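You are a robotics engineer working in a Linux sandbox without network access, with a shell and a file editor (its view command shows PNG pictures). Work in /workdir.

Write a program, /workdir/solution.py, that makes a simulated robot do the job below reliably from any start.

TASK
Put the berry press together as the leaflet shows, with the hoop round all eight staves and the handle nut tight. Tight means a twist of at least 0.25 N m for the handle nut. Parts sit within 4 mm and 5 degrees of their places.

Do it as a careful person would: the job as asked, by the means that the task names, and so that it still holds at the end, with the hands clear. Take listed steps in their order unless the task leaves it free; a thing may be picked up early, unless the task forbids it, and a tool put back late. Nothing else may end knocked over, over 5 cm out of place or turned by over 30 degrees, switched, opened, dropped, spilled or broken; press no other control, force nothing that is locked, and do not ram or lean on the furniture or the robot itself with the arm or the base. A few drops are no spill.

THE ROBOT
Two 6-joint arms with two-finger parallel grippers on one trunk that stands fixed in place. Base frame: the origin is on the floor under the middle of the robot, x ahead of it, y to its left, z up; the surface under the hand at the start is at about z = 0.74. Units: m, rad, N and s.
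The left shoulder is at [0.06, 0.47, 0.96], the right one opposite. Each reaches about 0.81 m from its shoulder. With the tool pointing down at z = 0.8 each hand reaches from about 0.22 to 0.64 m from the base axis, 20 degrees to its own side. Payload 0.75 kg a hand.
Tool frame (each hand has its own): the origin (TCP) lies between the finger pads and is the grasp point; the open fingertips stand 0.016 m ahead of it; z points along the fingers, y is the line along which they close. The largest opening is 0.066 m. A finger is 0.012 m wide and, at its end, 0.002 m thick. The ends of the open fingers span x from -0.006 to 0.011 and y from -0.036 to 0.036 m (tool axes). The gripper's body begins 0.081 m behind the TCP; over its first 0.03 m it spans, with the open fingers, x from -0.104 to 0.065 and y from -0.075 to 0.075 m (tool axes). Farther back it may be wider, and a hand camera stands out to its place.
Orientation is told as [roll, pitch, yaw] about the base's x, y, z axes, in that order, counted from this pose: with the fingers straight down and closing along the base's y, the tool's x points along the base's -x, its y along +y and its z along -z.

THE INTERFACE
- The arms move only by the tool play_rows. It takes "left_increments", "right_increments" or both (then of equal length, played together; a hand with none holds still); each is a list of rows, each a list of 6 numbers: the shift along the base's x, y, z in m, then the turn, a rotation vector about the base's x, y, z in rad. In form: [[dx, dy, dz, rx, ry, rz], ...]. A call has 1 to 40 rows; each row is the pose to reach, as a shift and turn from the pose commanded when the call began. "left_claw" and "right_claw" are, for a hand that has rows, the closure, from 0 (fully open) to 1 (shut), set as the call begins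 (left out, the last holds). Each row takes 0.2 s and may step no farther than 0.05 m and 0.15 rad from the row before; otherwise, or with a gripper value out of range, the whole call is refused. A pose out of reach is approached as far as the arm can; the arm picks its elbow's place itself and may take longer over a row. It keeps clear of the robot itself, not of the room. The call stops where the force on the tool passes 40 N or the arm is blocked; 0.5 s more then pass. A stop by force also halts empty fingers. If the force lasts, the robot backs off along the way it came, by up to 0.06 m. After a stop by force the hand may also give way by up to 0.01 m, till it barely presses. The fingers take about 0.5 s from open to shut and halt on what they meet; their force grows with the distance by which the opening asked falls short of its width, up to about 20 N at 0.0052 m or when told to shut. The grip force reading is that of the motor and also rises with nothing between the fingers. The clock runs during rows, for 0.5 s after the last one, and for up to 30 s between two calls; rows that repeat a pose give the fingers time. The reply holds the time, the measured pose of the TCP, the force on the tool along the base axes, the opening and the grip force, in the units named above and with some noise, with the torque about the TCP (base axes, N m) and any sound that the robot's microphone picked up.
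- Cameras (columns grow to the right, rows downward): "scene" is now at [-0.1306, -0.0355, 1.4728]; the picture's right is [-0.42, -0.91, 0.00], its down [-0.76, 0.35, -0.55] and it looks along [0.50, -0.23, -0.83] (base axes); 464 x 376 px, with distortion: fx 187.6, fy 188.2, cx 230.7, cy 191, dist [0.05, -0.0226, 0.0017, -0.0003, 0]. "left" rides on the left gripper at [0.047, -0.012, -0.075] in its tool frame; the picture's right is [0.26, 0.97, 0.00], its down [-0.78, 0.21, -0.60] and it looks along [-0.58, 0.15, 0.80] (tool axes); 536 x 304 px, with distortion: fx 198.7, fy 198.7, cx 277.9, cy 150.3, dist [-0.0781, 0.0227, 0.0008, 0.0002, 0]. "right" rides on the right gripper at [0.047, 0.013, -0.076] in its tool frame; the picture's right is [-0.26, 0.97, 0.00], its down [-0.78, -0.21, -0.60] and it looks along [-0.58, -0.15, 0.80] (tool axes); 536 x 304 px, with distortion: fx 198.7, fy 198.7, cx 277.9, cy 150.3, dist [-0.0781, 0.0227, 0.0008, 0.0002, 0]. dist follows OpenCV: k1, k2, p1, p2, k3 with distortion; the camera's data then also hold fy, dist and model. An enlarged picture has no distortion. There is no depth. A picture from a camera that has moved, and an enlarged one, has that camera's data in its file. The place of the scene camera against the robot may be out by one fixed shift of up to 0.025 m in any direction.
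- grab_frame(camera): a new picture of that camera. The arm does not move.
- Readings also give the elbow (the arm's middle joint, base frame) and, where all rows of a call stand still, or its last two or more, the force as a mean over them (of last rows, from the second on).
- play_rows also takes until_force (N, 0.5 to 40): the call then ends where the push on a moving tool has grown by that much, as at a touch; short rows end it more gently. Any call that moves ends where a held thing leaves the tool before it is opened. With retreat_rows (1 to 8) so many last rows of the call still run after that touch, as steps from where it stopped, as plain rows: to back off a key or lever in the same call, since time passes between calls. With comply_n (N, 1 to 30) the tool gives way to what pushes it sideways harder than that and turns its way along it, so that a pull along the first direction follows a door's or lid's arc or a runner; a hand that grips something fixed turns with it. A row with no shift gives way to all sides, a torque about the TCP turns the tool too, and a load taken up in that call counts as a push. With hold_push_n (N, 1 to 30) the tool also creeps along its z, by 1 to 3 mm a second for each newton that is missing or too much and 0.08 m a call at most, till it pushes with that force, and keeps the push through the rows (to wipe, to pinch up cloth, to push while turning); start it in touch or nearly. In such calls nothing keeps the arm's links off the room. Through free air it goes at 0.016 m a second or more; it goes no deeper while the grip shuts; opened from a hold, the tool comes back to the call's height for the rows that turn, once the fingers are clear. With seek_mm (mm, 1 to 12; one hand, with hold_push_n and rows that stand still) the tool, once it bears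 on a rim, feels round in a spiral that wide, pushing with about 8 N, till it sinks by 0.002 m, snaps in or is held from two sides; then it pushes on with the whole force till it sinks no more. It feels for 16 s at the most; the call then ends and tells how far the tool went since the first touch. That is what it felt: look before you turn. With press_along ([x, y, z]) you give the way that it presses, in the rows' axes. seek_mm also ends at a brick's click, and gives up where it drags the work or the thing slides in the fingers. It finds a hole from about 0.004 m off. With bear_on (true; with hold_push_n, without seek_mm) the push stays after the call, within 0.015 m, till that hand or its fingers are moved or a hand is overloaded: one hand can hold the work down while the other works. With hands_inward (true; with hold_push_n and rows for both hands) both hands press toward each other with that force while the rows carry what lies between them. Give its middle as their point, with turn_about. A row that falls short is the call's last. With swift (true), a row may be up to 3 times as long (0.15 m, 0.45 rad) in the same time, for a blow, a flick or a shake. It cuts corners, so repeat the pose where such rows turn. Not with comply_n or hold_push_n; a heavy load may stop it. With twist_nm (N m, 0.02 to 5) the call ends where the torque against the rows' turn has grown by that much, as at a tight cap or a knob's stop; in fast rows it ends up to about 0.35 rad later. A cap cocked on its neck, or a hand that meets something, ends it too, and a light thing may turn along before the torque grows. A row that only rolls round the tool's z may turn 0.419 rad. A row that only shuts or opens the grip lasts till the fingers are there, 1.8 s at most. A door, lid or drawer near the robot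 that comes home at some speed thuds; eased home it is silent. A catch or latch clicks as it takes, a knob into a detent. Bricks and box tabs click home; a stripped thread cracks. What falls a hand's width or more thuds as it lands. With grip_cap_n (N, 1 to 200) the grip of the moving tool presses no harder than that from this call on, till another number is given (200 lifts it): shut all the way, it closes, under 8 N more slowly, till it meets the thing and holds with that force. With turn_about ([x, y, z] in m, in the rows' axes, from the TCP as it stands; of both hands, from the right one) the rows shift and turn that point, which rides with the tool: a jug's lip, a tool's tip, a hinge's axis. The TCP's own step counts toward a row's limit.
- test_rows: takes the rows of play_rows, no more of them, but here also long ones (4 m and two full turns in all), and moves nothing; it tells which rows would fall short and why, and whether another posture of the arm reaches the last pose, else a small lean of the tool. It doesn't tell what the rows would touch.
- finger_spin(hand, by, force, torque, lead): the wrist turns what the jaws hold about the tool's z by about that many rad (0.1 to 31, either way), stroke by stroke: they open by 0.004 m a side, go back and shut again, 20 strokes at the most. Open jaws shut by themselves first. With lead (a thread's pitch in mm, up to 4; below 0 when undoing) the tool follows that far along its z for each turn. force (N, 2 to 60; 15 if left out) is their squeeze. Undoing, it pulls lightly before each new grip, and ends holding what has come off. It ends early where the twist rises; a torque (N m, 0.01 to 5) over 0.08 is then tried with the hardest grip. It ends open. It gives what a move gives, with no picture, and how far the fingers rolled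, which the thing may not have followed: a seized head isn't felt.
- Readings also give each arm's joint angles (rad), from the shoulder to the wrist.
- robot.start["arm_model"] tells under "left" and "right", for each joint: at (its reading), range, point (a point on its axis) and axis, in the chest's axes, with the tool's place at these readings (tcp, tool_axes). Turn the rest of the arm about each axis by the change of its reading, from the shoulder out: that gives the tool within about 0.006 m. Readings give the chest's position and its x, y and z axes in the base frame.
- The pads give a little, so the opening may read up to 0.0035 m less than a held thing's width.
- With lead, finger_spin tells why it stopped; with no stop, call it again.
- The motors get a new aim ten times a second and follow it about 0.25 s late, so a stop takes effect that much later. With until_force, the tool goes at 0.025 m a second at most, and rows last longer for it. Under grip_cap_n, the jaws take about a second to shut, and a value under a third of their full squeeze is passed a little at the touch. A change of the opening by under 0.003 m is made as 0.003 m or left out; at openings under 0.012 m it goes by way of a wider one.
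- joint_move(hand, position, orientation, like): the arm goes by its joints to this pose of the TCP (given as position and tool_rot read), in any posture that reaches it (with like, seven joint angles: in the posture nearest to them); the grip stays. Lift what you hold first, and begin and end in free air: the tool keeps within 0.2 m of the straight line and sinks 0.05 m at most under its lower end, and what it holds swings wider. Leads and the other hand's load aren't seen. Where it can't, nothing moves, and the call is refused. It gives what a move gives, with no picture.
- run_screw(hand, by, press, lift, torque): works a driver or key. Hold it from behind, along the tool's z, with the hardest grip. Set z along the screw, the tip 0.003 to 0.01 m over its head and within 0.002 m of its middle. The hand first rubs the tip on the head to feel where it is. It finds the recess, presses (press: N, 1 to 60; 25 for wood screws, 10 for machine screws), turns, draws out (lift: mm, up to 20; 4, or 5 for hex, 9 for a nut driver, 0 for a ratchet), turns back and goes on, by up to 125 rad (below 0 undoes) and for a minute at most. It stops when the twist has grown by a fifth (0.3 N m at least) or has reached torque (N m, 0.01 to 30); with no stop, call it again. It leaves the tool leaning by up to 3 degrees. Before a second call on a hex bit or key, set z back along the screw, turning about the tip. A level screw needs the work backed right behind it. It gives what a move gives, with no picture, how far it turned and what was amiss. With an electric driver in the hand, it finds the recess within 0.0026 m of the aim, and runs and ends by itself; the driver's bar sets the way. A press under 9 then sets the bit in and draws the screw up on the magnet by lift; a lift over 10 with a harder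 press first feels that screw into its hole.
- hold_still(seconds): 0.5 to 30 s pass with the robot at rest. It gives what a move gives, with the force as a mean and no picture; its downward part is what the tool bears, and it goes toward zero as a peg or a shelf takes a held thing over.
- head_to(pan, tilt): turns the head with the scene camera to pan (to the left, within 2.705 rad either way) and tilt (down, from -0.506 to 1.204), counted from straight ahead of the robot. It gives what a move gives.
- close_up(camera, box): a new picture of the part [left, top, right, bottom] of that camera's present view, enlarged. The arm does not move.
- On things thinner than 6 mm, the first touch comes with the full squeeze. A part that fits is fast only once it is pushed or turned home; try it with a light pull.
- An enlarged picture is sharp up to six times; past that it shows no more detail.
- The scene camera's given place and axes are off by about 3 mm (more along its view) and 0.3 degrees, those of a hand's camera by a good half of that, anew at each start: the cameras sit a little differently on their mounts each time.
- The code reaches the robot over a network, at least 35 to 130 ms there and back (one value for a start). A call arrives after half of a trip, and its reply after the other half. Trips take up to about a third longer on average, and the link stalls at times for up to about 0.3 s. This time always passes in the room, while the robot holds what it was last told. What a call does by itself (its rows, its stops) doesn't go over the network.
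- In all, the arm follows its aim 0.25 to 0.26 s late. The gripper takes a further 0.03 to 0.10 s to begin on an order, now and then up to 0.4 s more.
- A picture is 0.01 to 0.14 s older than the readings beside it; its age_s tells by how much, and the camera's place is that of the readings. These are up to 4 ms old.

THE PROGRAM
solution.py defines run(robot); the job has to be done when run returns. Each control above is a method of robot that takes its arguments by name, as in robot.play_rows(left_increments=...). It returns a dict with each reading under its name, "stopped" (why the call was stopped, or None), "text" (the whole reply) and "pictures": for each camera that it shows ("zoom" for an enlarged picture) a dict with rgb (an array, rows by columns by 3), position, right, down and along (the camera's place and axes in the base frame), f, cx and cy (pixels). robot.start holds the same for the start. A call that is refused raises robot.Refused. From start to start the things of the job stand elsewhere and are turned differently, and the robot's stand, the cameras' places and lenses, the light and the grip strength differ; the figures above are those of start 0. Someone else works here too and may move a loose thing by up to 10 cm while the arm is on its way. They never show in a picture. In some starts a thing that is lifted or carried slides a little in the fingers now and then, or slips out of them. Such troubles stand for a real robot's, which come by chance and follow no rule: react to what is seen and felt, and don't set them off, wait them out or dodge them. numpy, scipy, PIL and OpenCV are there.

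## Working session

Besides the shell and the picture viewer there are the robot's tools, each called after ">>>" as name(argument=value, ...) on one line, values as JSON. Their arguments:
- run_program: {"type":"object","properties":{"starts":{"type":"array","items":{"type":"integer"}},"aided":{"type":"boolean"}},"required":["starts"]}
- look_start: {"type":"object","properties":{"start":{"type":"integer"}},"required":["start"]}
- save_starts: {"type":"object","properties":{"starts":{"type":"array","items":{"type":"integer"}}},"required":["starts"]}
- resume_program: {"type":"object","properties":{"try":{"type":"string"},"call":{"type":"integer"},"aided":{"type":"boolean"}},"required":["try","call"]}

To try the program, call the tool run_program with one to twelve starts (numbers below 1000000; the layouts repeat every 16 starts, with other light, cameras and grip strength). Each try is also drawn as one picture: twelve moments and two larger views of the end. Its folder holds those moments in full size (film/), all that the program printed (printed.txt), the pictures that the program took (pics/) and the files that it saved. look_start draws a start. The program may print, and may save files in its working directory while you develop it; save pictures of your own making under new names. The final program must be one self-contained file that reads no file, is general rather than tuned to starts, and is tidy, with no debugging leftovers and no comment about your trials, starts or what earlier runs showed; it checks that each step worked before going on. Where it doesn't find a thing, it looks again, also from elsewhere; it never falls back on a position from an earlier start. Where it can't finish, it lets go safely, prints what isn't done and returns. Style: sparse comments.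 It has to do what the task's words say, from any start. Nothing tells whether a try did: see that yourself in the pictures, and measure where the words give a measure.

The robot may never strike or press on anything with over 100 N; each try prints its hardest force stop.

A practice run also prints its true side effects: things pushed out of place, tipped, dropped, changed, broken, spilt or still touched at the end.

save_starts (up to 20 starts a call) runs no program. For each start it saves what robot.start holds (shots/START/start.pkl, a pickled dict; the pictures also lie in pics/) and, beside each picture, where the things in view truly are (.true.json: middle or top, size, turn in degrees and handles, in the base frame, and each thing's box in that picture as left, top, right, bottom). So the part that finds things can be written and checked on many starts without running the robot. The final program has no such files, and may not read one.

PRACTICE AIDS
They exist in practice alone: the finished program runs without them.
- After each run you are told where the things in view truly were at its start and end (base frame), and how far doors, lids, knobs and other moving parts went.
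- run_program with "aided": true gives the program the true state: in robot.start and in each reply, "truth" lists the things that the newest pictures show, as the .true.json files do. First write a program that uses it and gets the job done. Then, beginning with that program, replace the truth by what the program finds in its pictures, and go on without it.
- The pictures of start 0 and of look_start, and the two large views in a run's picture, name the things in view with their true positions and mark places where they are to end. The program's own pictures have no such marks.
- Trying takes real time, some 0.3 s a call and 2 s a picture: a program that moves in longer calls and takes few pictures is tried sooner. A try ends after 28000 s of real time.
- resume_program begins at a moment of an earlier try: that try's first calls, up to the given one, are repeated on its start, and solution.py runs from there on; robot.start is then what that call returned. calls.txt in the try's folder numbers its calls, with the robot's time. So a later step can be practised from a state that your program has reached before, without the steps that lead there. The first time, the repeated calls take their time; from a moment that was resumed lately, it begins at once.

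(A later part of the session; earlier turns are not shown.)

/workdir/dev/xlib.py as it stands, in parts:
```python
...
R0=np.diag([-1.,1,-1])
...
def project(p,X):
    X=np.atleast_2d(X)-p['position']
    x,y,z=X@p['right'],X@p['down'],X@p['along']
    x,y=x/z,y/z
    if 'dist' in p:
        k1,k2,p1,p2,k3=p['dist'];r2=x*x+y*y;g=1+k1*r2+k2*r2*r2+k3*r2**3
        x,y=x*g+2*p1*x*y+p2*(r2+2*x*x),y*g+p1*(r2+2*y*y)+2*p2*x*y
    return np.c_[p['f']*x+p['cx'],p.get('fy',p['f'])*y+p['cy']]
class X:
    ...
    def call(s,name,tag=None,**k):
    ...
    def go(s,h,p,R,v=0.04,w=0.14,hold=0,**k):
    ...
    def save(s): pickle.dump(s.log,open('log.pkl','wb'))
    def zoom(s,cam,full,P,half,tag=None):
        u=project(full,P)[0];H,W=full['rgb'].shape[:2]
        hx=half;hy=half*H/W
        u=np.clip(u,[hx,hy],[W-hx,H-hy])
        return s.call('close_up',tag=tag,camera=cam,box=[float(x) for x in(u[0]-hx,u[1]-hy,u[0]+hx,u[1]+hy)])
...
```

View /workdir/pics/m.png

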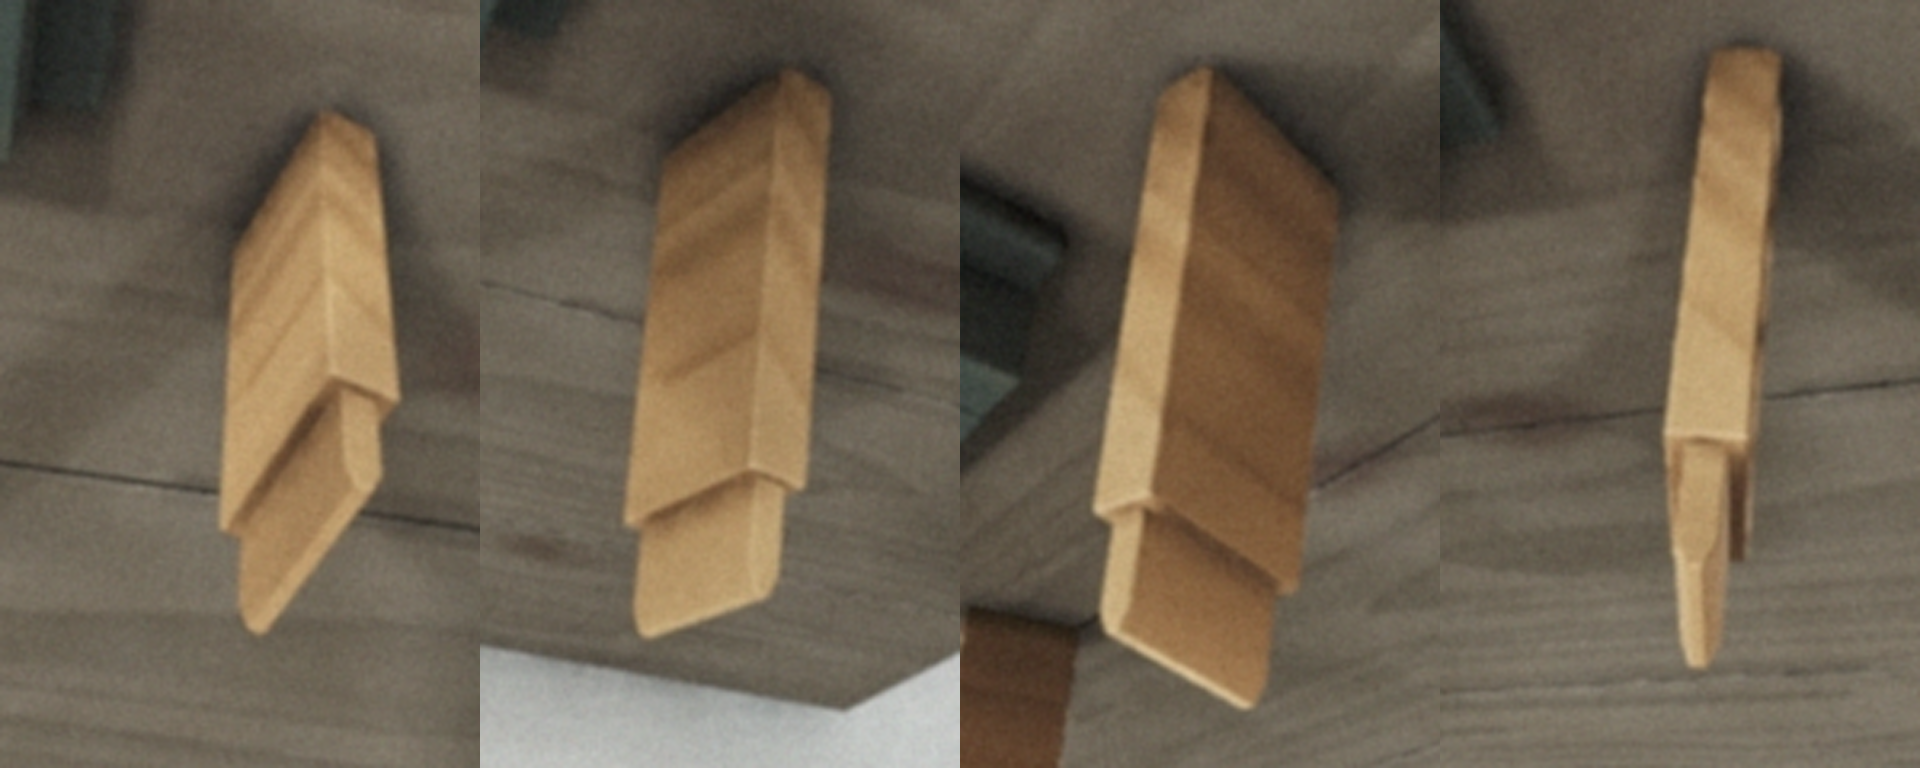

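```bash
cd /workdir; cat > dev/e2.py <<'E'
def run(robot):
    x=X(robot)
    for h,s in(('left',1),('right',-1)):
        x.go(h,[0.30,0.47*s,1.15],R0)
    x.call('head_to',pan=-0.2,tilt=0.92)
    f=x.call('grab_frame',camera='scene')['pictures']['scene']
    for P in ([0.45,0.3,0.78],[0.45,-0.15,0.78],[0.45,-0.6,0.78]):
        x.zoom('scene',f,P,72)
    for xx in (0.36,0.62):
        for yy in (0.38,0.12,-0.14,-0.42,-0.72):
            x.zoom('scene',f,[xx,yy,0.78],37)
    im=f['rgb'].astype(float)
    m=(im[...,0]>1.8*im[...,1])&(im[...,0]>1.8*im[...,2])&(im[...,0]>35)
    u=project(f,[[0.3,0.25,0.75],[0.65,0.25,0.75],[0.65,-0.45,0.75],[0.3,-0.45,0.75]])
    mm=np.zeros(m.shape,np.uint8);cv2.fillConvexPoly(mm,u.astype(np.int32),1)
    d=cv2.GaussianBlur((m&(mm>0)).astype(np.float32),(0,0),9)
    v,u=np.unravel_index(d.argmax(),d.shape);v-=10
    x.call('close_up',tag='base',camera='scene',box=[int(u-37),int(v-31),int(u+37),int(v+31)])
    x.save()
E
cat dev/xlib.py dev/e2.py > solution.py
```

```text
(no output)
```

>>> run_program(starts=[0,1,2,3,4,5,6,7], aided=true)

```text
start 0: the program ran to its end; ended at 7 s after 18 calls; force stops 0; side effects: none; picture: runs/005_start0/film.png
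truly, at the start (base frame, m): screw sleeve middle [0.392, 0.131, 0.775], turned 34.0 degrees; oak pressing disc middle [0.537, -0.711, 0.754], turned -31.0 degrees; spacer block middle [0.551, -0.181, 0.749], turned 78.0 degrees; spacer block middle [0.509, 0.193, 0.749], turned 159.0 degrees; thrust head middle [0.379, -0.777, 0.748], turned 82.0 degrees; brass ring middle [0.326, -0.641, 0.744], turned -78.0 degrees; basket stave middle [0.384, -0.082, 0.79], turned 66.0 degrees; basket stave middle [0.398, 0.206, 0.79], turned -57.0 degrees; basket stave middle [0.367, -0.216, 0.79], turned 101.0 degrees; basket stave middle [0.46, 0.167, 0.746], turned 84.0 degrees; basket stave middle [0.316, -0.258, 0.79], turned 93.0 degrees; basket stave middle [0.58, 0.19, 0.746], turned -92.0 degrees; basket stave middle [0.434, -0.156, 0.79], turned -141.0 degrees; basket stave middle [0.31, 0.073, 0.79], turned -122.0 degrees; iron hoop middle [0.453, -0.484, 0.748], turned -24.0 degrees; handle nut middle [0.678, -0.306, 0.752], turned 5.0 degrees
truly, at the end (base frame, m): screw sleeve middle [0.392, 0.131, 0.775], turned 34.0 degrees; oak pressing disc middle [0.537, -0.711, 0.754], turned -31.0 degrees; spacer block middle [0.551, -0.181, 0.749], turned 78.0 degrees; spacer block middle [0.509, 0.193, 0.749], turned 159.0 degrees; thrust head middle [0.379, -0.777, 0.748], turned 82.0 degrees; brass ring middle [0.326, -0.641, 0.744], turned -78.0 degrees; basket stave middle [0.384, -0.082, 0.79], turned 66.0 degrees; basket stave middle [0.398, 0.206, 0.79], turned -57.0 degrees; basket stave middle [0.367, -0.216, 0.79], turned 101.0 degrees; basket stave middle [0.46, 0.167, 0.746], turned 84.0 degrees; basket stave middle [0.316, -0.258, 0.79], turned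 93.0 degrees; basket stave middle [0.58, 0.19, 0.746], turned -92.0 degrees; basket stave middle [0.434, -0.156, 0.79], turned -141.0 degrees; basket stave middle [0.31, 0.073, 0.79], turned -122.0 degrees; iron hoop middle [0.453, -0.484, 0.748], turned -24.0 degrees; handle nut middle [0.678, -0.306, 0.752], turned 5.0 degrees
left to [0.3  0.47 1.15] [0. 0. 0.] err mm [-0.2  0.8  2. ] deg [-0.9  1.   0.4] F [-0.9, -0.5, -4.3] None t 2.8 real 1.7
right to [ 0.3  -0.47  1.15] [0. 0. 0.] err mm [1.1 0.2 0.2] deg [ 0.8  0.9 -0.1] F [0.2, 0.0, -5.0] None t 4.9 real 1.4

start 1: the program ran to its end; ended at 8 s after 18 calls; force stops 0; side effects: none; picture: runs/005_start1/film.png
truly, at the start (base frame, m): screw sleeve middle [0.392, 0.027, 0.775], turned 28.0 degrees; oak pressing disc middle [0.3, -0.365, 0.754], turned 83.0 degrees; spacer block middle [0.355, 0.227, 0.749], turned 18.0 degrees; spacer block middle [0.483, 0.356, 0.749], turned 106.0 degrees; thrust head middle [0.274, -0.505, 0.748], turned -170.0 degrees; brass ring middle [0.362, -0.481, 0.744], turned -69.0 degrees; basket stave middle [0.317, 0.042, 0.79], turned 66.0 degrees; basket stave middle [0.254, -0.075, 0.79], turned 109.0 degrees; basket stave middle [0.602, -0.146, 0.79], turned -49.0 degrees; basket stave middle [0.309, -0.182, 0.79], turned -87.0 degrees; basket stave middle [0.468, -0.011, 0.79], turned -23.0 degrees; basket stave middle [0.515, -0.057, 0.79], turned 77.0 degrees; basket stave middle [0.314, -0.071, 0.79], turned -35.0 degrees; basket stave middle [0.656, -0.104, 0.79], turned -78.0 degrees; iron hoop middle [0.521, -0.504, 0.748], turned -106.0 degrees; handle nut middle [0.312, -0.25, 0.752], turned -142.0 degrees
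truly, at the end (base frame, m): screw sleeve middle [0.392, 0.027, 0.775], turned 28.0 degrees; oak pressing disc middle [0.3, -0.365, 0.754], turned 83.0 degrees; spacer block middle [0.355, 0.227, 0.749], turned 18.0 degrees; spacer block middle [0.483, 0.356, 0.749], turned 106.0 degrees; thrust head middle [0.274, -0.505, 0.748], turned -170.0 degrees; brass ring middle [0.362, -0.481, 0.744], turned -69.0 degrees; basket stave middle [0.317, 0.042, 0.79], turned 66.0 degrees; basket stave middle [0.254, -0.075, 0.79], turned 109.0 degrees; basket stave middle [0.602, -0.146, 0.79], turned -49.0 degrees; basket stave middle [0.309, -0.182, 0.79], turned -87.0 degrees; basket stave middle [0.468, -0.011, 0.79], turned -23.0 degrees; basket stave middle [0.515, -0.057, 0.79], turned 77.0 degrees; basket stave middle [0.314, -0.071, 0.79], turned -35.0 degrees; basket stave middle [0.656, -0.104, 0.79], turned -78.0 degrees; iron hoop middle [0.521, -0.504, 0.748], turned -106.0 degrees; handle nut middle [0.312, -0.25, 0.752], turned -142.0 degrees
left to [0.3  0.47 1.15] [0. 0. 0.] err mm [1.6 2.2 4.4] deg [-1.1  0.4  0. ] F [5.8, -2.3, 2.4] None t 3.0 real 2.0
right to [ 0.3  -0.47  1.15] [0. 0. 0.] err mm [-0.6 -1.8 -1.1] deg [0.9 0.8 0.1] F [-3.5, 1.3, -5.9] None t 5.4 real 1.5

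start 2: the program ran to its end; ended at 5 s after 18 calls; force stops 0; side effects: none; picture: runs/005_start2/film.png
truly, at the start (base frame, m): screw sleeve middle [0.301, -0.112, 0.775], turned 132.0 degrees; oak pressing disc middle [0.311, -0.348, 0.754], turned 42.0 degrees; spacer block middle [0.553, -0.072, 0.749], turned 51.0 degrees; spacer block middle [0.288, 0.354, 0.749], turned 100.0 degrees; thrust head middle [0.556, -0.273, 0.748], turned -87.0 degrees; brass ring middle [0.272, -0.527, 0.744], turned -62.0 degrees; basket stave middle [0.388, 0.199, 0.79], turned 160.0 degrees; basket stave middle [0.313, 0.012, 0.79], turned -156.0 degrees; basket stave middle [0.42, -0.032, 0.79], turned -155.0 degrees; basket stave middle [0.626, 0.082, 0.79], turned -69.0 degrees; basket stave middle [0.383, 0.039, 0.79], turned -19.0 degrees; basket stave middle [0.29, 0.211, 0.79], turned 109.0 degrees; basket stave middle [0.559, 0.304, 0.79], turned -107.0 degrees; basket stave middle [0.372, 0.114, 0.79], turned 160.0 degrees; iron hoop middle [0.542, -0.448, 0.748], turned -90.0 degrees; handle nut middle [0.295, 0.092, 0.752], turned 165.0 degrees
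truly, at the end (base frame, m): screw sleeve middle [0.301, -0.112, 0.775], turned 132.0 degrees; oak pressing disc middle [0.311, -0.348, 0.754], turned 42.0 degrees; spacer block middle [0.553, -0.072, 0.749], turned 51.0 degrees; spacer block middle [0.288, 0.354, 0.749], turned 100.0 degrees; thrust head middle [0.556, -0.273, 0.748], turned -87.0 degrees; brass ring middle [0.272, -0.527, 0.744], turned -62.0 degrees; basket stave middle [0.388, 0.199, 0.79], turned 160.0 degrees; basket stave middle [0.313, 0.012, 0.79], turned -156.0 degrees; basket stave middle [0.42, -0.032, 0.79], turned -155.0 degrees; basket stave middle [0.626, 0.082, 0.79], turned -69.0 degrees; basket stave middle [0.383, 0.039, 0.79], turned -19.0 degrees; basket stave middle [0.29, 0.211, 0.79], turned 109.0 degrees; basket stave middle [0.559, 0.304, 0.79], turned -107.0 degrees; basket stave middle [0.372, 0.114, 0.79], turned 160.0 degrees; iron hoop middle [0.542, -0.448, 0.748], turned -90.0 degrees; handle nut middle [0.295, 0.092, 0.752], turned 165.0 degrees
left to [0.3  0.47 1.15] [0. 0. 0.] err mm [ 1.6 -0.1  1.7] deg [-0.6  0.4  0.2] F [6.4, -0.4, 5.2] None t 1.6 real 1.1
right to [ 0.3  -0.47  1.15] [0. 0. 0.] err mm [ 2.2 -0.5  0.2] deg [-0.   0.3  0.2] F [6.9, -0.2, 5.5] None t 2.4 real 0.8

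start 3: the program ran to its end; ended at 5 s after 18 calls; force stops 0; side effects: none; picture: runs/005_start3/film.png
truly, at the start (base frame, m): screw sleeve middle [0.424, -0.201, 0.775], turned 167.0 degrees; oak pressing disc middle [0.322, -0.537, 0.754], turned 133.0 degrees; spacer block middle [0.382, -0.046, 0.749], turned -96.0 degrees; spacer block middle [0.334, 0.095, 0.749], turned 5.0 degrees; thrust head middle [0.278, -0.855, 0.748], turned -178.0 degrees; brass ring middle [0.329, -0.707, 0.744], turned -98.0 degrees; basket stave middle [0.607, 0.035, 0.79], turned -37.0 degrees; basket stave middle [0.274, -0.201, 0.79], turned -27.0 degrees; basket stave middle [0.319, -0.415, 0.79], turned 138.0 degrees; basket stave middle [0.667, -0.124, 0.79], turned 76.0 degrees; basket stave middle [0.543, -0.191, 0.79], turned 135.0 degrees; basket stave middle [0.546, 0.113, 0.79], turned -14.0 degrees; basket stave middle [0.562, -0.299, 0.79], turned 50.0 degrees; basket stave middle [0.479, -0.227, 0.79], turned -53.0 degrees; iron hoop middle [0.501, -0.565, 0.748], turned 89.0 degrees; handle nut middle [0.271, -0.307, 0.752], turned -108.0 degrees
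truly, at the end (base frame, m): screw sleeve middle [0.424, -0.201, 0.775], turned 167.0 degrees; oak pressing disc middle [0.322, -0.537, 0.754], turned 133.0 degrees; spacer block middle [0.382, -0.046, 0.749], turned -96.0 degrees; spacer block middle [0.334, 0.095, 0.749], turned 5.0 degrees; thrust head middle [0.278, -0.855, 0.748], turned -178.0 degrees; brass ring middle [0.329, -0.707, 0.744], turned -98.0 degrees; basket stave middle [0.607, 0.035, 0.79], turned -37.0 degrees; basket stave middle [0.274, -0.201, 0.79], turned -27.0 degrees; basket stave middle [0.319, -0.415, 0.79], turned 138.0 degrees; basket stave middle [0.667, -0.124, 0.79], turned 76.0 degrees; basket stave middle [0.543, -0.191, 0.79], turned 135.0 degrees; basket stave middle [0.546, 0.113, 0.79], turned -14.0 degrees; basket stave middle [0.562, -0.299, 0.79], turned 50.0 degrees; basket stave middle [0.479, -0.227, 0.79], turned -53.0 degrees; iron hoop middle [0.501, -0.565, 0.748], turned 89.0 degrees; handle nut middle [0.271, -0.307, 0.752], turned -108.0 degrees
left to [0.3  0.47 1.15] [0. 0. 0.] err mm [4.5 0.9 2.1] deg [ 0.  -0.2  0.1] F [6.7, 1.5, 5.3] None t 1.2 real 0.9
right to [ 0.3  -0.47  1.15] [0. 0. 0.] err mm [ 1.4  1.3 -1.3] deg [ 0.6  0.4 -0.1] F [2.8, 0.0, -2.1] None t 3.0 real 1.4

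start 4: the program ran to its end; ended at 7 s after 18 calls; force stops 0; side effects: none; picture: runs/005_start4/film.png
truly, at the start (base frame, m): screw sleeve middle [0.308, -0.033, 0.775], turned -161.0 degrees; oak pressing disc middle [0.613, -0.11, 0.754], turned -125.0 degrees; spacer block middle [0.419, 0.303, 0.749], turned 57.0 degrees; spacer block middle [0.424, 0.178, 0.749], turned 53.0 degrees; thrust head middle [0.329, -0.327, 0.748], turned -45.0 degrees; brass ring middle [0.483, -0.398, 0.744], turned -78.0 degrees; basket stave middle [0.73, 0.265, 0.79], turned 5.0 degrees; basket stave middle [0.76, 0.168, 0.79], turned -85.0 degrees; basket stave middle [0.357, 0.153, 0.79], turned 153.0 degrees; basket stave middle [0.663, 0.228, 0.79], turned -146.0 degrees; basket stave middle [0.406, 0.426, 0.79], turned 102.0 degrees; basket stave middle [0.67, 0.043, 0.79], turned 125.0 degrees; basket stave middle [0.347, 0.279, 0.79], turned -88.0 degrees; basket stave middle [0.597, 0.485, 0.746], turned -140.0 degrees; iron hoop middle [0.608, -0.339, 0.748], turned 89.0 degrees; handle nut middle [0.485, -0.171, 0.752], turned 125.0 degrees
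truly, at the end (base frame, m): screw sleeve middle [0.308, -0.033, 0.775], turned -161.0 degrees; oak pressing disc middle [0.613, -0.11, 0.754], turned -125.0 degrees; spacer block middle [0.419, 0.303, 0.749], turned 57.0 degrees; spacer block middle [0.424, 0.178, 0.749], turned 53.0 degrees; thrust head middle [0.329, -0.327, 0.748], turned -45.0 degrees; brass ring middle [0.483, -0.398, 0.744], turned -78.0 degrees; basket stave middle [0.73, 0.265, 0.79], turned 5.0 degrees; basket stave middle [0.76, 0.168, 0.79], turned -85.0 degrees; basket stave middle [0.357, 0.153, 0.79], turned 153.0 degrees; basket stave middle [0.663, 0.228, 0.79], turned -146.0 degrees; basket stave middle [0.406, 0.426, 0.79], turned 102.0 degrees; basket stave middle [0.67, 0.043, 0.79], turned 125.0 degrees; basket stave middle [0.347, 0.279, 0.79], turned -88.0 degrees; basket stave middle [0.597, 0.485, 0.746], turned -140.0 degrees; iron hoop middle [0.608, -0.339, 0.748], turned 89.0 degrees; handle nut middle [0.485, -0.171, 0.752], turned 125.0 degrees
left to [0.3  0.47 1.15] [0. 0. 0.] err mm [ 0.4 -0.9 -1.1] deg [-0.7  0.8  0.1] F [0.0, -1.1, -4.4] None t 2.2 real 1.6
right to [ 0.3  -0.47  1.15] [0. 0. 0.] err mm [-1.2 -0.7  1.7] deg [ 1.1  1.2 -0.1] F [-0.4, 0.9, -5.5] None t 5.2 real 2.5

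start 5: the program ran to its end; ended at 7 s after 18 calls; force stops 0; side effects: none; picture: runs/005_start5/film.png
truly, at the start (base frame, m): screw sleeve middle [0.363, 0.148, 0.775], turned 88.0 degrees; oak pressing disc middle [0.332, -0.416, 0.754], turned 88.0 degrees; spacer block middle [0.29, -0.038, 0.749], turned 175.0 degrees; spacer block middle [0.321, 0.24, 0.749], turned -127.0 degrees; thrust head middle [0.448, -0.663, 0.748], turned 172.0 degrees; brass ring middle [0.374, -0.59, 0.744], turned -76.0 degrees; basket stave middle [0.341, 0.052, 0.79], turned -178.0 degrees; basket stave middle [0.449, 0.231, 0.79], turned 46.0 degrees; basket stave middle [0.605, 0.205, 0.79], turned -102.0 degrees; basket stave middle [0.424, -0.107, 0.79], turned 162.0 degrees; basket stave middle [0.37, -0.035, 0.79], turned -113.0 degrees; basket stave middle [0.565, 0.01, 0.79], turned -129.0 degrees; basket stave middle [0.564, -0.165, 0.79], turned -72.0 degrees; basket stave middle [0.555, -0.211, 0.79], turned 93.0 degrees; iron hoop middle [0.535, -0.415, 0.748], turned 80.0 degrees; handle nut middle [0.287, -0.165, 0.752], turned 66.0 degrees
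truly, at the end (base frame, m): screw sleeve middle [0.363, 0.148, 0.775], turned 88.0 degrees; oak pressing disc middle [0.332, -0.416, 0.754], turned 88.0 degrees; spacer block middle [0.29, -0.038, 0.749], turned 175.0 degrees; spacer block middle [0.321, 0.24, 0.749], turned -127.0 degrees; thrust head middle [0.448, -0.663, 0.748], turned 172.0 degrees; brass ring middle [0.374, -0.59, 0.744], turned -76.0 degrees; basket stave middle [0.341, 0.052, 0.79], turned -178.0 degrees; basket stave middle [0.449, 0.231, 0.79], turned 46.0 degrees; basket stave middle [0.605, 0.205, 0.79], turned -102.0 degrees; basket stave middle [0.424, -0.107, 0.79], turned 162.0 degrees; basket stave middle [0.37, -0.035, 0.79], turned -113.0 degrees; basket stave middle [0.565, 0.01, 0.79], turned -129.0 degrees; basket stave middle [0.564, -0.165, 0.79], turned -72.0 degrees; basket stave middle [0.555, -0.211, 0.79], turned 93.0 degrees; iron hoop middle [0.535, -0.415, 0.748], turned 80.0 degrees; handle nut middle [0.287, -0.165, 0.752], turned 66.0 degrees
left to [0.3  0.47 1.15] [0. 0. 0.] err mm [-1.1  3.   1.5] deg [-0.7  0.9  0.1] F [-2.3, 0.2, -6.0] None t 2.5 real 1.6
right to [ 0.3  -0.47  1.15] [0. 0. 0.] err mm [ 2.  -1.6 -1.7] deg [ 0.7  0.8 -0.1] F [-0.7, 0.5, -5.7] None t 4.7 real 1.3

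start 6: the program ran to its end; ended at 4 s after 18 calls; force stops 0; side effects: none; picture: runs/005_start6/film.png
truly, at the start (base frame, m): screw sleeve middle [0.572, 0.167, 0.775], turned -116.0 degrees; oak pressing disc middle [0.346, -0.33, 0.754], turned -61.0 degrees; spacer block middle [0.612, 0.082, 0.749], turned 123.0 degrees; spacer block middle [0.322, 0.302, 0.749], turned -21.0 degrees; thrust head middle [0.3, -0.523, 0.748], turned -153.0 degrees; brass ring middle [0.44, -0.601, 0.744], turned -121.0 degrees; basket stave middle [0.277, 0.075, 0.79], turned 17.0 degrees; basket stave middle [0.26, -0.15, 0.746], turned 8.0 degrees; basket stave middle [0.283, -0.086, 0.79], turned -41.0 degrees; basket stave middle [0.35, 0.217, 0.79], turned -90.0 degrees; basket stave middle [0.298, 0.16, 0.79], turned -53.0 degrees; basket stave middle [0.608, -0.117, 0.79], turned -140.0 degrees; basket stave middle [0.415, 0.316, 0.79], turned -82.0 degrees; basket stave middle [0.493, 0.34, 0.79], turned -101.0 degrees; iron hoop middle [0.53, -0.399, 0.748], turned -6.0 degrees; handle nut middle [0.388, 0.003, 0.752], turned -93.0 degrees
truly, at the end (base frame, m): screw sleeve middle [0.572, 0.167, 0.775], turned -116.0 degrees; oak pressing disc middle [0.346, -0.33, 0.754], turned -61.0 degrees; spacer block middle [0.612, 0.082, 0.749], turned 123.0 degrees; spacer block middle [0.322, 0.302, 0.749], turned -21.0 degrees; thrust head middle [0.3, -0.523, 0.748], turned -153.0 degrees; brass ring middle [0.44, -0.601, 0.744], turned -121.0 degrees; basket stave middle [0.277, 0.075, 0.79], turned 17.0 degrees; basket stave middle [0.26, -0.15, 0.746], turned 8.0 degrees; basket stave middle [0.283, -0.086, 0.79], turned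 -41.0 degrees; basket stave middle [0.35, 0.217, 0.79], turned -90.0 degrees; basket stave middle [0.298, 0.16, 0.79], turned -53.0 degrees; basket stave middle [0.608, -0.117, 0.79], turned -140.0 degrees; basket stave middle [0.415, 0.316, 0.79], turned -82.0 degrees; basket stave middle [0.493, 0.34, 0.79], turned -101.0 degrees; iron hoop middle [0.53, -0.399, 0.748], turned -6.0 degrees; handle nut middle [0.388, 0.003, 0.752], turned -93.0 degrees
left to [0.3  0.47 1.15] [0. 0. 0.] err mm [ 4.  -4.   2.3] deg [-0.2 -0.1  0.4] F [7.5, -1.4, 5.7] None t 1.6 real 1.2
right to [ 0.3  -0.47  1.15] [0. 0. 0.] err mm [1.6 0.2 0.3] deg [-0.   0.3  0.2] F [6.4, 0.2, 6.2] None t 2.3 real 0.6

start 7: the program ran to its end; ended at 7 s after 18 calls; force stops 0; side effects: none; picture: runs/005_start7/film.png
truly, at the start (base frame, m): screw sleeve middle [0.295, 0.046, 0.775], turned -158.0 degrees; oak pressing disc middle [0.373, -0.412, 0.754], turned 80.0 degrees; spacer block middle [0.299, -0.108, 0.749], turned 102.0 degrees; spacer block middle [0.284, 0.226, 0.749], turned 148.0 degrees; thrust head middle [0.354, -0.534, 0.748], turned -87.0 degrees; brass ring middle [0.308, -0.598, 0.744], turned -97.0 degrees; basket stave middle [0.615, -0.086, 0.79], turned -80.0 degrees; basket stave middle [0.329, -0.046, 0.79], turned -68.0 degrees; basket stave middle [0.417, -0.072, 0.79], turned 86.0 degrees; basket stave middle [0.6, 0.195, 0.79], turned -25.0 degrees; basket stave middle [0.298, 0.116, 0.79], turned 134.0 degrees; basket stave middle [0.6, -0.185, 0.79], turned -131.0 degrees; basket stave middle [0.615, -0.271, 0.79], turned 38.0 degrees; basket stave middle [0.482, -0.341, 0.79], turned 173.0 degrees; iron hoop middle [0.532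, -0.487, 0.748], turned -97.0 degrees; handle nut middle [0.328, -0.262, 0.752], turned 93.0 degrees
truly, at the end (base frame, m): screw sleeve middle [0.295, 0.046, 0.775], turned -158.0 degrees; oak pressing disc middle [0.373, -0.412, 0.754], turned 80.0 degrees; spacer block middle [0.299, -0.108, 0.749], turned 102.0 degrees; spacer block middle [0.284, 0.226, 0.749], turned 148.0 degrees; thrust head middle [0.354, -0.534, 0.748], turned -87.0 degrees; brass ring middle [0.308, -0.598, 0.744], turned -97.0 degrees; basket stave middle [0.615, -0.086, 0.79], turned -80.0 degrees; basket stave middle [0.329, -0.046, 0.79], turned -68.0 degrees; basket stave middle [0.417, -0.072, 0.79], turned 86.0 degrees; basket stave middle [0.6, 0.195, 0.79], turned -25.0 degrees; basket stave middle [0.298, 0.116, 0.79], turned 134.0 degrees; basket stave middle [0.6, -0.185, 0.79], turned -131.0 degrees; basket stave middle [0.615, -0.271, 0.79], turned 38.0 degrees; basket stave middle [0.482, -0.341, 0.79], turned 173.0 degrees; iron hoop middle [0.532, -0.487, 0.748], turned -97.0 degrees; handle nut middle [0.328, -0.262, 0.752], turned 93.0 degrees
left to [0.3  0.47 1.15] [0. 0. 0.] err mm [-0.9 -0.7  1.2] deg [-1.1  1.2 -0.1] F [0.5, -2.1, -5.3] None t 2.8 real 2.0
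right to [ 0.3  -0.47  1.15] [0. 0. 0.] err mm [ 0.9  1.1 -0.1] deg [ 0.7  0.9 -0.4] F [0.2, 0.2, -4.6] None t 4.9 real 1.6
```

```bash
cd /workdir; ls runs; df -h /workdir
```

```text
002_start1
003_start2
004_start2
005_start0
005_start1
005_start2
005_start3
005_start4
005_start5
005_start6
005_start7
Filesystem      Size  Used Avail Use% Mounted on
/dev/vda        252G  1.5G   80G   2% /
```

>>> run_program(starts=[8,9,10,11,12,13,14,15], aided=true)

```text
start 8: the program ran to its end; ended at 7 s after 18 calls; force stops 0; side effects: none; picture: runs/006_start8/film.png
truly, at the start (base frame, m): screw sleeve middle [0.43, -0.005, 0.775], turned 3.0 degrees; oak pressing disc middle [0.341, -0.371, 0.754], turned -172.0 degrees; spacer block middle [0.286, 0.217, 0.749], turned 175.0 degrees; spacer block middle [0.622, 0.051, 0.749], turned -55.0 degrees; thrust head middle [0.509, -0.62, 0.748], turned -142.0 degrees; brass ring middle [0.303, -0.541, 0.744], turned -55.0 degrees; basket stave middle [0.285, 0.11, 0.79], turned 160.0 degrees; basket stave middle [0.631, -0.047, 0.79], turned 167.0 degrees; basket stave middle [0.46, 0.35, 0.79], turned -19.0 degrees; basket stave middle [0.371, 0.073, 0.79], turned -168.0 degrees; basket stave middle [0.369, 0.141, 0.79], turned -96.0 degrees; basket stave middle [0.698, 0.049, 0.79], turned 92.0 degrees; basket stave middle [0.37, 0.249, 0.79], turned -136.0 degrees; basket stave middle [0.414, 0.338, 0.79], turned 89.0 degrees; iron hoop middle [0.521, -0.384, 0.748], turned -122.0 degrees; handle nut middle [0.283, -0.045, 0.752], turned 97.0 degrees
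truly, at the end (base frame, m): screw sleeve middle [0.43, -0.005, 0.775], turned 3.0 degrees; oak pressing disc middle [0.341, -0.371, 0.754], turned -172.0 degrees; spacer block middle [0.286, 0.217, 0.749], turned 175.0 degrees; spacer block middle [0.622, 0.051, 0.749], turned -55.0 degrees; thrust head middle [0.509, -0.62, 0.748], turned -142.0 degrees; brass ring middle [0.303, -0.541, 0.744], turned -55.0 degrees; basket stave middle [0.285, 0.11, 0.79], turned 160.0 degrees; basket stave middle [0.631, -0.047, 0.79], turned 167.0 degrees; basket stave middle [0.46, 0.35, 0.79], turned -19.0 degrees; basket stave middle [0.371, 0.073, 0.79], turned -168.0 degrees; basket stave middle [0.369, 0.141, 0.79], turned -96.0 degrees; basket stave middle [0.698, 0.049, 0.79], turned 92.0 degrees; basket stave middle [0.37, 0.249, 0.79], turned -136.0 degrees; basket stave middle [0.414, 0.338, 0.79], turned 89.0 degrees; iron hoop middle [0.521, -0.384, 0.748], turned -122.0 degrees; handle nut middle [0.283, -0.045, 0.752], turned 97.0 degrees
left to [0.3  0.47 1.15] [0. 0. 0.] err mm [-2.4 -1.6  2.7] deg [-1.   0.5  0. ] F [-4.2, -0.7, -5.5] None t 2.4 real 1.5
right to [ 0.3  -0.47  1.15] [0. 0. 0.] err mm [-1.1 -2.2  2.9] deg [ 1.1  0.8 -0.2] F [-2.8, 0.6, -5.1] None t 5.1 real 1.7

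start 9: the program ran to its end; ended at 8 s after 18 calls; force stops 0; side effects: none; picture: runs/006_start9/film.png
truly, at the start (base frame, m): screw sleeve middle [0.41, 0.025, 0.775], turned 24.0 degrees; oak pressing disc middle [0.558, -0.625, 0.754], turned -10.0 degrees; spacer block middle [0.66, -0.189, 0.749], turned -165.0 degrees; spacer block middle [0.32, 0.044, 0.749], turned -156.0 degrees; thrust head middle [0.344, -0.464, 0.748], turned 18.0 degrees; brass ring middle [0.361, -0.617, 0.744], turned -62.0 degrees; basket stave middle [0.599, -0.131, 0.79], turned 169.0 degrees; basket stave middle [0.305, -0.186, 0.79], turned 152.0 degrees; basket stave middle [0.702, 0.22, 0.79], turned -3.0 degrees; basket stave middle [0.385, -0.089, 0.79], turned -128.0 degrees; basket stave middle [0.654, -0.051, 0.79], turned 172.0 degrees; basket stave middle [0.65, 0.056, 0.79], turned -78.0 degrees; basket stave middle [0.33, -0.255, 0.79], turned 87.0 degrees; basket stave middle [0.434, 0.1, 0.79], turned 165.0 degrees; iron hoop middle [0.539, -0.411, 0.748], turned 23.0 degrees; handle nut middle [0.471, -0.059, 0.752], turned -14.0 degrees
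truly, at the end (base frame, m): screw sleeve middle [0.41, 0.025, 0.775], turned 24.0 degrees; oak pressing disc middle [0.558, -0.625, 0.754], turned -10.0 degrees; spacer block middle [0.66, -0.189, 0.749], turned -165.0 degrees; spacer block middle [0.32, 0.044, 0.749], turned -156.0 degrees; thrust head middle [0.344, -0.464, 0.748], turned 18.0 degrees; brass ring middle [0.361, -0.617, 0.744], turned -62.0 degrees; basket stave middle [0.599, -0.131, 0.79], turned 169.0 degrees; basket stave middle [0.305, -0.186, 0.79], turned 152.0 degrees; basket stave middle [0.702, 0.22, 0.79], turned -3.0 degrees; basket stave middle [0.385, -0.089, 0.79], turned -128.0 degrees; basket stave middle [0.654, -0.051, 0.79], turned 172.0 degrees; basket stave middle [0.65, 0.056, 0.79], turned -78.0 degrees; basket stave middle [0.33, -0.255, 0.79], turned 87.0 degrees; basket stave middle [0.434, 0.1, 0.79], turned 165.0 degrees; iron hoop middle [0.539, -0.411, 0.748], turned 23.0 degrees; handle nut middle [0.471, -0.059, 0.752], turned -14.0 degrees
left to [0.3  0.47 1.15] [0. 0. 0.] err mm [0.5 0.9 1.3] deg [-0.9  1.   0.4] F [-1.3, 0.3, -4.5] None t 2.8 real 1.8
right to [ 0.3  -0.47  1.15] [0. 0. 0.] err mm [ 1.3  0.6 -3.2] deg [ 0.9  0.9 -0. ] F [0.0, 0.4, -4.5] None t 5.0 real 1.5

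start 10: the program ran to its end; ended at 7 s after 18 calls; force stops 0; side effects: none; picture: runs/006_start10/film.png
truly, at the start (base frame, m): screw sleeve middle [0.288, 0.075, 0.775], turned 45.0 degrees; oak pressing disc middle [0.301, -0.381, 0.754], turned -93.0 degrees; spacer block middle [0.623, 0.079, 0.749], turned 100.0 degrees; spacer block middle [0.293, 0.182, 0.749], turned -69.0 degrees; thrust head middle [0.329, -0.739, 0.748], turned -21.0 degrees; brass ring middle [0.454, -0.56, 0.744], turned -119.0 degrees; basket stave middle [0.3, 0.012, 0.79], turned -119.0 degrees; basket stave middle [0.386, 0.188, 0.79], turned 171.0 degrees; basket stave middle [0.613, 0.149, 0.758], turned 64.0 degrees; basket stave middle [0.553, -0.117, 0.79], turned -10.0 degrees; basket stave middle [0.349, 0.27, 0.79], turned 9.0 degrees; basket stave middle [0.424, 0.276, 0.79], turned -169.0 degrees; basket stave middle [0.303, -0.2, 0.79], turned -109.0 degrees; basket stave middle [0.577, -0.061, 0.79], turned 87.0 degrees; iron hoop middle [0.556, -0.407, 0.748], turned -90.0 degrees; handle nut middle [0.398, -0.036, 0.752], turned -24.0 degrees
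truly, at the end (base frame, m): screw sleeve middle [0.288, 0.075, 0.775], turned 45.0 degrees; oak pressing disc middle [0.301, -0.381, 0.754], turned -93.0 degrees; spacer block middle [0.623, 0.079, 0.749], turned 100.0 degrees; spacer block middle [0.293, 0.182, 0.749], turned -69.0 degrees; thrust head middle [0.329, -0.739, 0.748], turned -21.0 degrees; brass ring middle [0.454, -0.56, 0.744], turned -119.0 degrees; basket stave middle [0.3, 0.012, 0.79], turned -119.0 degrees; basket stave middle [0.386, 0.188, 0.79], turned 171.0 degrees; basket stave middle [0.613, 0.149, 0.758], turned 64.0 degrees; basket stave middle [0.553, -0.117, 0.79], turned -10.0 degrees; basket stave middle [0.349, 0.27, 0.79], turned 9.0 degrees; basket stave middle [0.424, 0.276, 0.79], turned -169.0 degrees; basket stave middle [0.303, -0.2, 0.79], turned -109.0 degrees; basket stave middle [0.577, -0.061, 0.79], turned 87.0 degrees; iron hoop middle [0.556, -0.407, 0.748], turned -90.0 degrees; handle nut middle [0.398, -0.036, 0.752], turned -24.0 degrees
left to [0.3  0.47 1.15] [0. 0. 0.] err mm [ 2.  -0.5  1.7] deg [-0.8  0.8  0. ] F [-1.1, 0.4, -4.2] None t 2.6 real 2.1
right to [ 0.3  -0.47  1.15] [0. 0. 0.] err mm [ 0.8 -1.   1.5] deg [ 0.6  0.2 -0.3] F [5.3, 0.3, 3.9] None t 4.7 real 1.5

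start 11: the program ran to its end; ended at 8 s after 18 calls; force stops 0; side effects: none; picture: runs/006_start11/film.png
truly, at the start (base frame, m): screw sleeve middle [0.328, 0.208, 0.775], turned -26.0 degrees; oak pressing disc middle [0.381, -0.208, 0.754], turned -106.0 degrees; spacer block middle [0.36, 0.061, 0.749], turned 66.0 degrees; spacer block middle [0.684, 0.307, 0.749], turned -169.0 degrees; thrust head middle [0.357, -0.343, 0.748], turned 57.0 degrees; brass ring middle [0.52, -0.507, 0.744], turned -97.0 degrees; basket stave middle [0.397, 0.196, 0.79], turned 27.0 degrees; basket stave middle [0.425, 0.261, 0.79], turned 155.0 degrees; basket stave middle [0.521, 0.458, 0.746], turned -163.0 degrees; basket stave middle [0.318, -0.074, 0.79], turned -173.0 degrees; basket stave middle [0.497, 0.09, 0.79], turned -106.0 degrees; basket stave middle [0.454, 0.423, 0.746], turned -126.0 degrees; basket stave middle [0.339, -0.004, 0.79], turned -114.0 degrees; basket stave middle [0.429, 0.415, 0.79], turned -162.0 degrees; iron hoop middle [0.569, -0.355, 0.748], turned -163.0 degrees; handle nut middle [0.602, -0.133, 0.752], turned 29.0 degrees
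truly, at the end (base frame, m): screw sleeve middle [0.328, 0.208, 0.775], turned -26.0 degrees; oak pressing disc middle [0.381, -0.208, 0.754], turned -106.0 degrees; spacer block middle [0.36, 0.061, 0.749], turned 66.0 degrees; spacer block middle [0.684, 0.307, 0.749], turned -169.0 degrees; thrust head middle [0.357, -0.343, 0.748], turned 57.0 degrees; brass ring middle [0.52, -0.507, 0.744], turned -97.0 degrees; basket stave middle [0.397, 0.196, 0.79], turned 27.0 degrees; basket stave middle [0.425, 0.261, 0.79], turned 155.0 degrees; basket stave middle [0.521, 0.458, 0.746], turned -163.0 degrees; basket stave middle [0.318, -0.074, 0.79], turned -173.0 degrees; basket stave middle [0.497, 0.09, 0.79], turned -106.0 degrees; basket stave middle [0.454, 0.423, 0.746], turned -126.0 degrees; basket stave middle [0.339, -0.004, 0.79], turned -114.0 degrees; basket stave middle [0.429, 0.415, 0.79], turned -162.0 degrees; iron hoop middle [0.569, -0.355, 0.748], turned -163.0 degrees; handle nut middle [0.602, -0.133, 0.752], turned 29.0 degrees
left to [0.3  0.47 1.15] [0. 0. 0.] err mm [ 0.9 -0.5 -0.6] deg [-0.6  0.7  0.2] F [1.6, -0.8, -2.3] None t 2.2 real 1.7
right to [ 0.3  -0.47  1.15] [0. 0. 0.] err mm [0.8 0.4 0.1] deg [ 0.8  0.9 -0.1] F [-1.8, 0.5, -5.6] None t 4.8 real 1.8

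start 12: the program ran to its end; ended at 7 s after 18 calls; force stops 0; side effects: none; picture: runs/006_start12/film.png
truly, at the start (base frame, m): screw sleeve middle [0.359, -0.213, 0.775], turned -94.0 degrees; oak pressing disc middle [0.359, -0.313, 0.754], turned 102.0 degrees; spacer block middle [0.398, 0.031, 0.749], turned 108.0 degrees; spacer block middle [0.354, 0.176, 0.749], turned 167.0 degrees; thrust head middle [0.385, -0.458, 0.748], turned -84.0 degrees; brass ring middle [0.377, -0.548, 0.744], turned -98.0 degrees; basket stave middle [0.59, -0.027, 0.79], turned -179.0 degrees; basket stave middle [0.689, 0.228, 0.79], turned 102.0 degrees; basket stave middle [0.308, -0.156, 0.79], turned 75.0 degrees; basket stave middle [0.31, 0.098, 0.79], turned -29.0 degrees; basket stave middle [0.398, -0.11, 0.79], turned -24.0 degrees; basket stave middle [0.462, -0.032, 0.79], turned 71.0 degrees; basket stave middle [0.437, 0.205, 0.79], turned 176.0 degrees; basket stave middle [0.659, -0.148, 0.79], turned -36.0 degrees; iron hoop middle [0.575, -0.397, 0.748], turned -124.0 degrees; handle nut middle [0.344, -0.071, 0.752], turned 76.0 degrees
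truly, at the end (base frame, m): screw sleeve middle [0.359, -0.213, 0.775], turned -94.0 degrees; oak pressing disc middle [0.359, -0.313, 0.754], turned 102.0 degrees; spacer block middle [0.398, 0.031, 0.749], turned 108.0 degrees; spacer block middle [0.354, 0.176, 0.749], turned 167.0 degrees; thrust head middle [0.385, -0.458, 0.748], turned -84.0 degrees; brass ring middle [0.377, -0.548, 0.744], turned -98.0 degrees; basket stave middle [0.59, -0.027, 0.79], turned -179.0 degrees; basket stave middle [0.689, 0.228, 0.79], turned 102.0 degrees; basket stave middle [0.308, -0.156, 0.79], turned 75.0 degrees; basket stave middle [0.31, 0.098, 0.79], turned -29.0 degrees; basket stave middle [0.398, -0.11, 0.79], turned -24.0 degrees; basket stave middle [0.462, -0.032, 0.79], turned 71.0 degrees; basket stave middle [0.437, 0.205, 0.79], turned 176.0 degrees; basket stave middle [0.659, -0.148, 0.79], turned -36.0 degrees; iron hoop middle [0.575, -0.397, 0.748], turned -124.0 degrees; handle nut middle [0.344, -0.071, 0.752], turned 76.0 degrees
left to [0.3  0.47 1.15] [0. 0. 0.] err mm [0.1 0.5 0.4] deg [-0.9  0.8  0.2] F [2.1, -0.5, -2.6] None t 2.6 real 1.6
right to [ 0.3  -0.47  1.15] [0. 0. 0.] err mm [-2.2  1.2 -0.2] deg [ 0.7  1.3 -0.2] F [-1.2, 0.0, -5.5] None t 5.0 real 1.4

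start 13: the program ran to its end; ended at 8 s after 18 calls; force stops 0; side effects: none; picture: runs/006_start13/film.png
truly, at the start (base frame, m): screw sleeve middle [0.685, -0.223, 0.775], turned -1.0 degrees; oak pressing disc middle [0.357, -0.491, 0.754], turned -46.0 degrees; spacer block middle [0.349, -0.206, 0.749], turned 163.0 degrees; spacer block middle [0.393, 0.115, 0.749], turned 83.0 degrees; thrust head middle [0.579, -0.66, 0.748], turned 76.0 degrees; brass ring middle [0.505, -0.646, 0.744], turned -62.0 degrees; basket stave middle [0.654, -0.302, 0.79], turned 10.0 degrees; basket stave middle [0.325, 0.177, 0.79], turned 112.0 degrees; basket stave middle [0.709, -0.169, 0.79], turned -25.0 degrees; basket stave middle [0.655, -0.371, 0.79], turned -163.0 degrees; basket stave middle [0.418, -0.108, 0.79], turned 177.0 degrees; basket stave middle [0.632, -0.217, 0.79], turned -116.0 degrees; basket stave middle [0.675, 0.139, 0.79], turned 167.0 degrees; basket stave middle [0.393, -0.02, 0.79], turned -175.0 degrees; iron hoop middle [0.564, -0.508, 0.748], turned 177.0 degrees; handle nut middle [0.331, -0.296, 0.752], turned 31.0 degrees
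truly, at the end (base frame, m): screw sleeve middle [0.685, -0.223, 0.775], turned -1.0 degrees; oak pressing disc middle [0.357, -0.491, 0.754], turned -46.0 degrees; spacer block middle [0.349, -0.206, 0.749], turned 163.0 degrees; spacer block middle [0.393, 0.115, 0.749], turned 83.0 degrees; thrust head middle [0.579, -0.66, 0.748], turned 76.0 degrees; brass ring middle [0.505, -0.646, 0.744], turned -62.0 degrees; basket stave middle [0.654, -0.302, 0.79], turned 10.0 degrees; basket stave middle [0.325, 0.177, 0.79], turned 112.0 degrees; basket stave middle [0.709, -0.169, 0.79], turned -25.0 degrees; basket stave middle [0.655, -0.371, 0.79], turned -163.0 degrees; basket stave middle [0.418, -0.108, 0.79], turned 177.0 degrees; basket stave middle [0.632, -0.217, 0.79], turned -116.0 degrees; basket stave middle [0.675, 0.139, 0.79], turned 167.0 degrees; basket stave middle [0.393, -0.02, 0.79], turned -175.0 degrees; iron hoop middle [0.564, -0.508, 0.748], turned 177.0 degrees; handle nut middle [0.331, -0.296, 0.752], turned 31.0 degrees
left to [0.3  0.47 1.15] [0. 0. 0.] err mm [-1.5 -0.3  2.3] deg [-1.   0.9  0.1] F [2.5, -0.6, -1.0] None t 2.8 real 1.8
right to [ 0.3  -0.47  1.15] [0. 0. 0.] err mm [-0.6  2.5  2.7] deg [0.4 0.4 0.2] F [7.0, 1.3, 5.2] None t 4.5 real 1.1

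start 14: the program ran to its end; ended at 7 s after 18 calls; force stops 0; side effects: none; picture: runs/006_start14/film.png
truly, at the start (base frame, m): screw sleeve middle [0.356, 0.203, 0.775], turned 70.0 degrees; oak pressing disc middle [0.277, -0.364, 0.754], turned 86.0 degrees; spacer block middle [0.285, 0.103, 0.749], turned 50.0 degrees; spacer block middle [0.561, 0.009, 0.749], turned -128.0 degrees; thrust head middle [0.302, -0.585, 0.748], turned 135.0 degrees; brass ring middle [0.458, -0.598, 0.744], turned -81.0 degrees; basket stave middle [0.618, -0.181, 0.79], turned 173.0 degrees; basket stave middle [0.601, -0.115, 0.79], turned 89.0 degrees; basket stave middle [0.691, 0.163, 0.79], turned -26.0 degrees; basket stave middle [0.37, 0.297, 0.79], turned -114.0 degrees; basket stave middle [0.435, 0.345, 0.79], turned 3.0 degrees; basket stave middle [0.556, -0.076, 0.79], turned -84.0 degrees; basket stave middle [0.324, -0.024, 0.79], turned -10.0 degrees; basket stave middle [0.531, 0.337, 0.746], turned -117.0 degrees; iron hoop middle [0.433, -0.36, 0.748], turned -93.0 degrees; handle nut middle [0.597, -0.296, 0.752], turned 21.0 degrees
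truly, at the end (base frame, m): screw sleeve middle [0.356, 0.203, 0.775], turned 70.0 degrees; oak pressing disc middle [0.277, -0.364, 0.754], turned 86.0 degrees; spacer block middle [0.285, 0.103, 0.749], turned 50.0 degrees; spacer block middle [0.561, 0.009, 0.749], turned -128.0 degrees; thrust head middle [0.302, -0.585, 0.748], turned 135.0 degrees; brass ring middle [0.458, -0.598, 0.744], turned -81.0 degrees; basket stave middle [0.618, -0.181, 0.79], turned 173.0 degrees; basket stave middle [0.601, -0.115, 0.79], turned 89.0 degrees; basket stave middle [0.691, 0.163, 0.79], turned -26.0 degrees; basket stave middle [0.37, 0.297, 0.79], turned -114.0 degrees; basket stave middle [0.435, 0.345, 0.79], turned 3.0 degrees; basket stave middle [0.556, -0.076, 0.79], turned -84.0 degrees; basket stave middle [0.324, -0.024, 0.79], turned -10.0 degrees; basket stave middle [0.531, 0.337, 0.746], turned -117.0 degrees; iron hoop middle [0.433, -0.36, 0.748], turned -93.0 degrees; handle nut middle [0.597, -0.296, 0.752], turned 21.0 degrees
left to [0.3  0.47 1.15] [0. 0. 0.] err mm [-0.5  0.9  1.7] deg [-0.7  0.9  0.1] F [-1.8, -1.1, -5.3] None t 2.6 real 1.5
right to [ 0.3  -0.47  1.15] [0. 0. 0.] err mm [ 0.3  0.8 -1.3] deg [ 0.6  1.1 -0.1] F [1.4, 0.4, -4.7] None t 4.8 real 1.8

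start 15: the program ran to its end; ended at 7 s after 18 calls; force stops 0; side effects: none; picture: runs/006_start15/film.png
truly, at the start (base frame, m): screw sleeve middle [0.47, 0.215, 0.775], turned -38.0 degrees; oak pressing disc middle [0.386, -0.501, 0.754], turned 155.0 degrees; spacer block middle [0.388, -0.002, 0.749], turned -10.0 degrees; spacer block middle [0.602, -0.189, 0.749], turned 95.0 degrees; thrust head middle [0.323, -0.626, 0.748], turned 163.0 degrees; brass ring middle [0.465, -0.755, 0.744], turned -87.0 degrees; basket stave middle [0.302, 0.011, 0.79], turned 52.0 degrees; basket stave middle [0.331, -0.327, 0.79], turned -171.0 degrees; basket stave middle [0.379, -0.241, 0.79], turned 120.0 degrees; basket stave middle [0.374, -0.104, 0.79], turned -15.0 degrees; basket stave middle [0.559, 0.151, 0.79], turned -155.0 degrees; basket stave middle [0.342, -0.163, 0.79], turned 69.0 degrees; basket stave middle [0.331, -0.088, 0.79], turned 157.0 degrees; basket stave middle [0.716, 0.073, 0.79], turned -176.0 degrees; iron hoop middle [0.587, -0.517, 0.748], turned -92.0 degrees; handle nut middle [0.44, -0.13, 0.752], turned -94.0 degrees
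truly, at the end (base frame, m): screw sleeve middle [0.47, 0.215, 0.775], turned -38.0 degrees; oak pressing disc middle [0.386, -0.501, 0.754], turned 155.0 degrees; spacer block middle [0.388, -0.002, 0.749], turned -10.0 degrees; spacer block middle [0.602, -0.189, 0.749], turned 95.0 degrees; thrust head middle [0.323, -0.626, 0.748], turned 163.0 degrees; brass ring middle [0.465, -0.755, 0.744], turned -87.0 degrees; basket stave middle [0.302, 0.011, 0.79], turned 52.0 degrees; basket stave middle [0.331, -0.327, 0.79], turned -171.0 degrees; basket stave middle [0.379, -0.241, 0.79], turned 120.0 degrees; basket stave middle [0.374, -0.104, 0.79], turned -15.0 degrees; basket stave middle [0.559, 0.151, 0.79], turned -155.0 degrees; basket stave middle [0.342, -0.163, 0.79], turned 69.0 degrees; basket stave middle [0.331, -0.088, 0.79], turned 157.0 degrees; basket stave middle [0.716, 0.073, 0.79], turned -176.0 degrees; iron hoop middle [0.587, -0.517, 0.748], turned -92.0 degrees; handle nut middle [0.44, -0.13, 0.752], turned -94.0 degrees
left to [0.3  0.47 1.15] [0. 0. 0.] err mm [-0.7  0.6  2.1] deg [-0.8  1.   0.3] F [0.0, -0.9, -5.6] None t 2.8 real 2.0
right to [ 0.3  -0.47  1.15] [0. 0. 0.] err mm [ 1.2 -1.6  1.5] deg [ 0.6  0.3 -0.2] F [5.9, 1.2, 4.1] None t 5.0 real 1.6
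```

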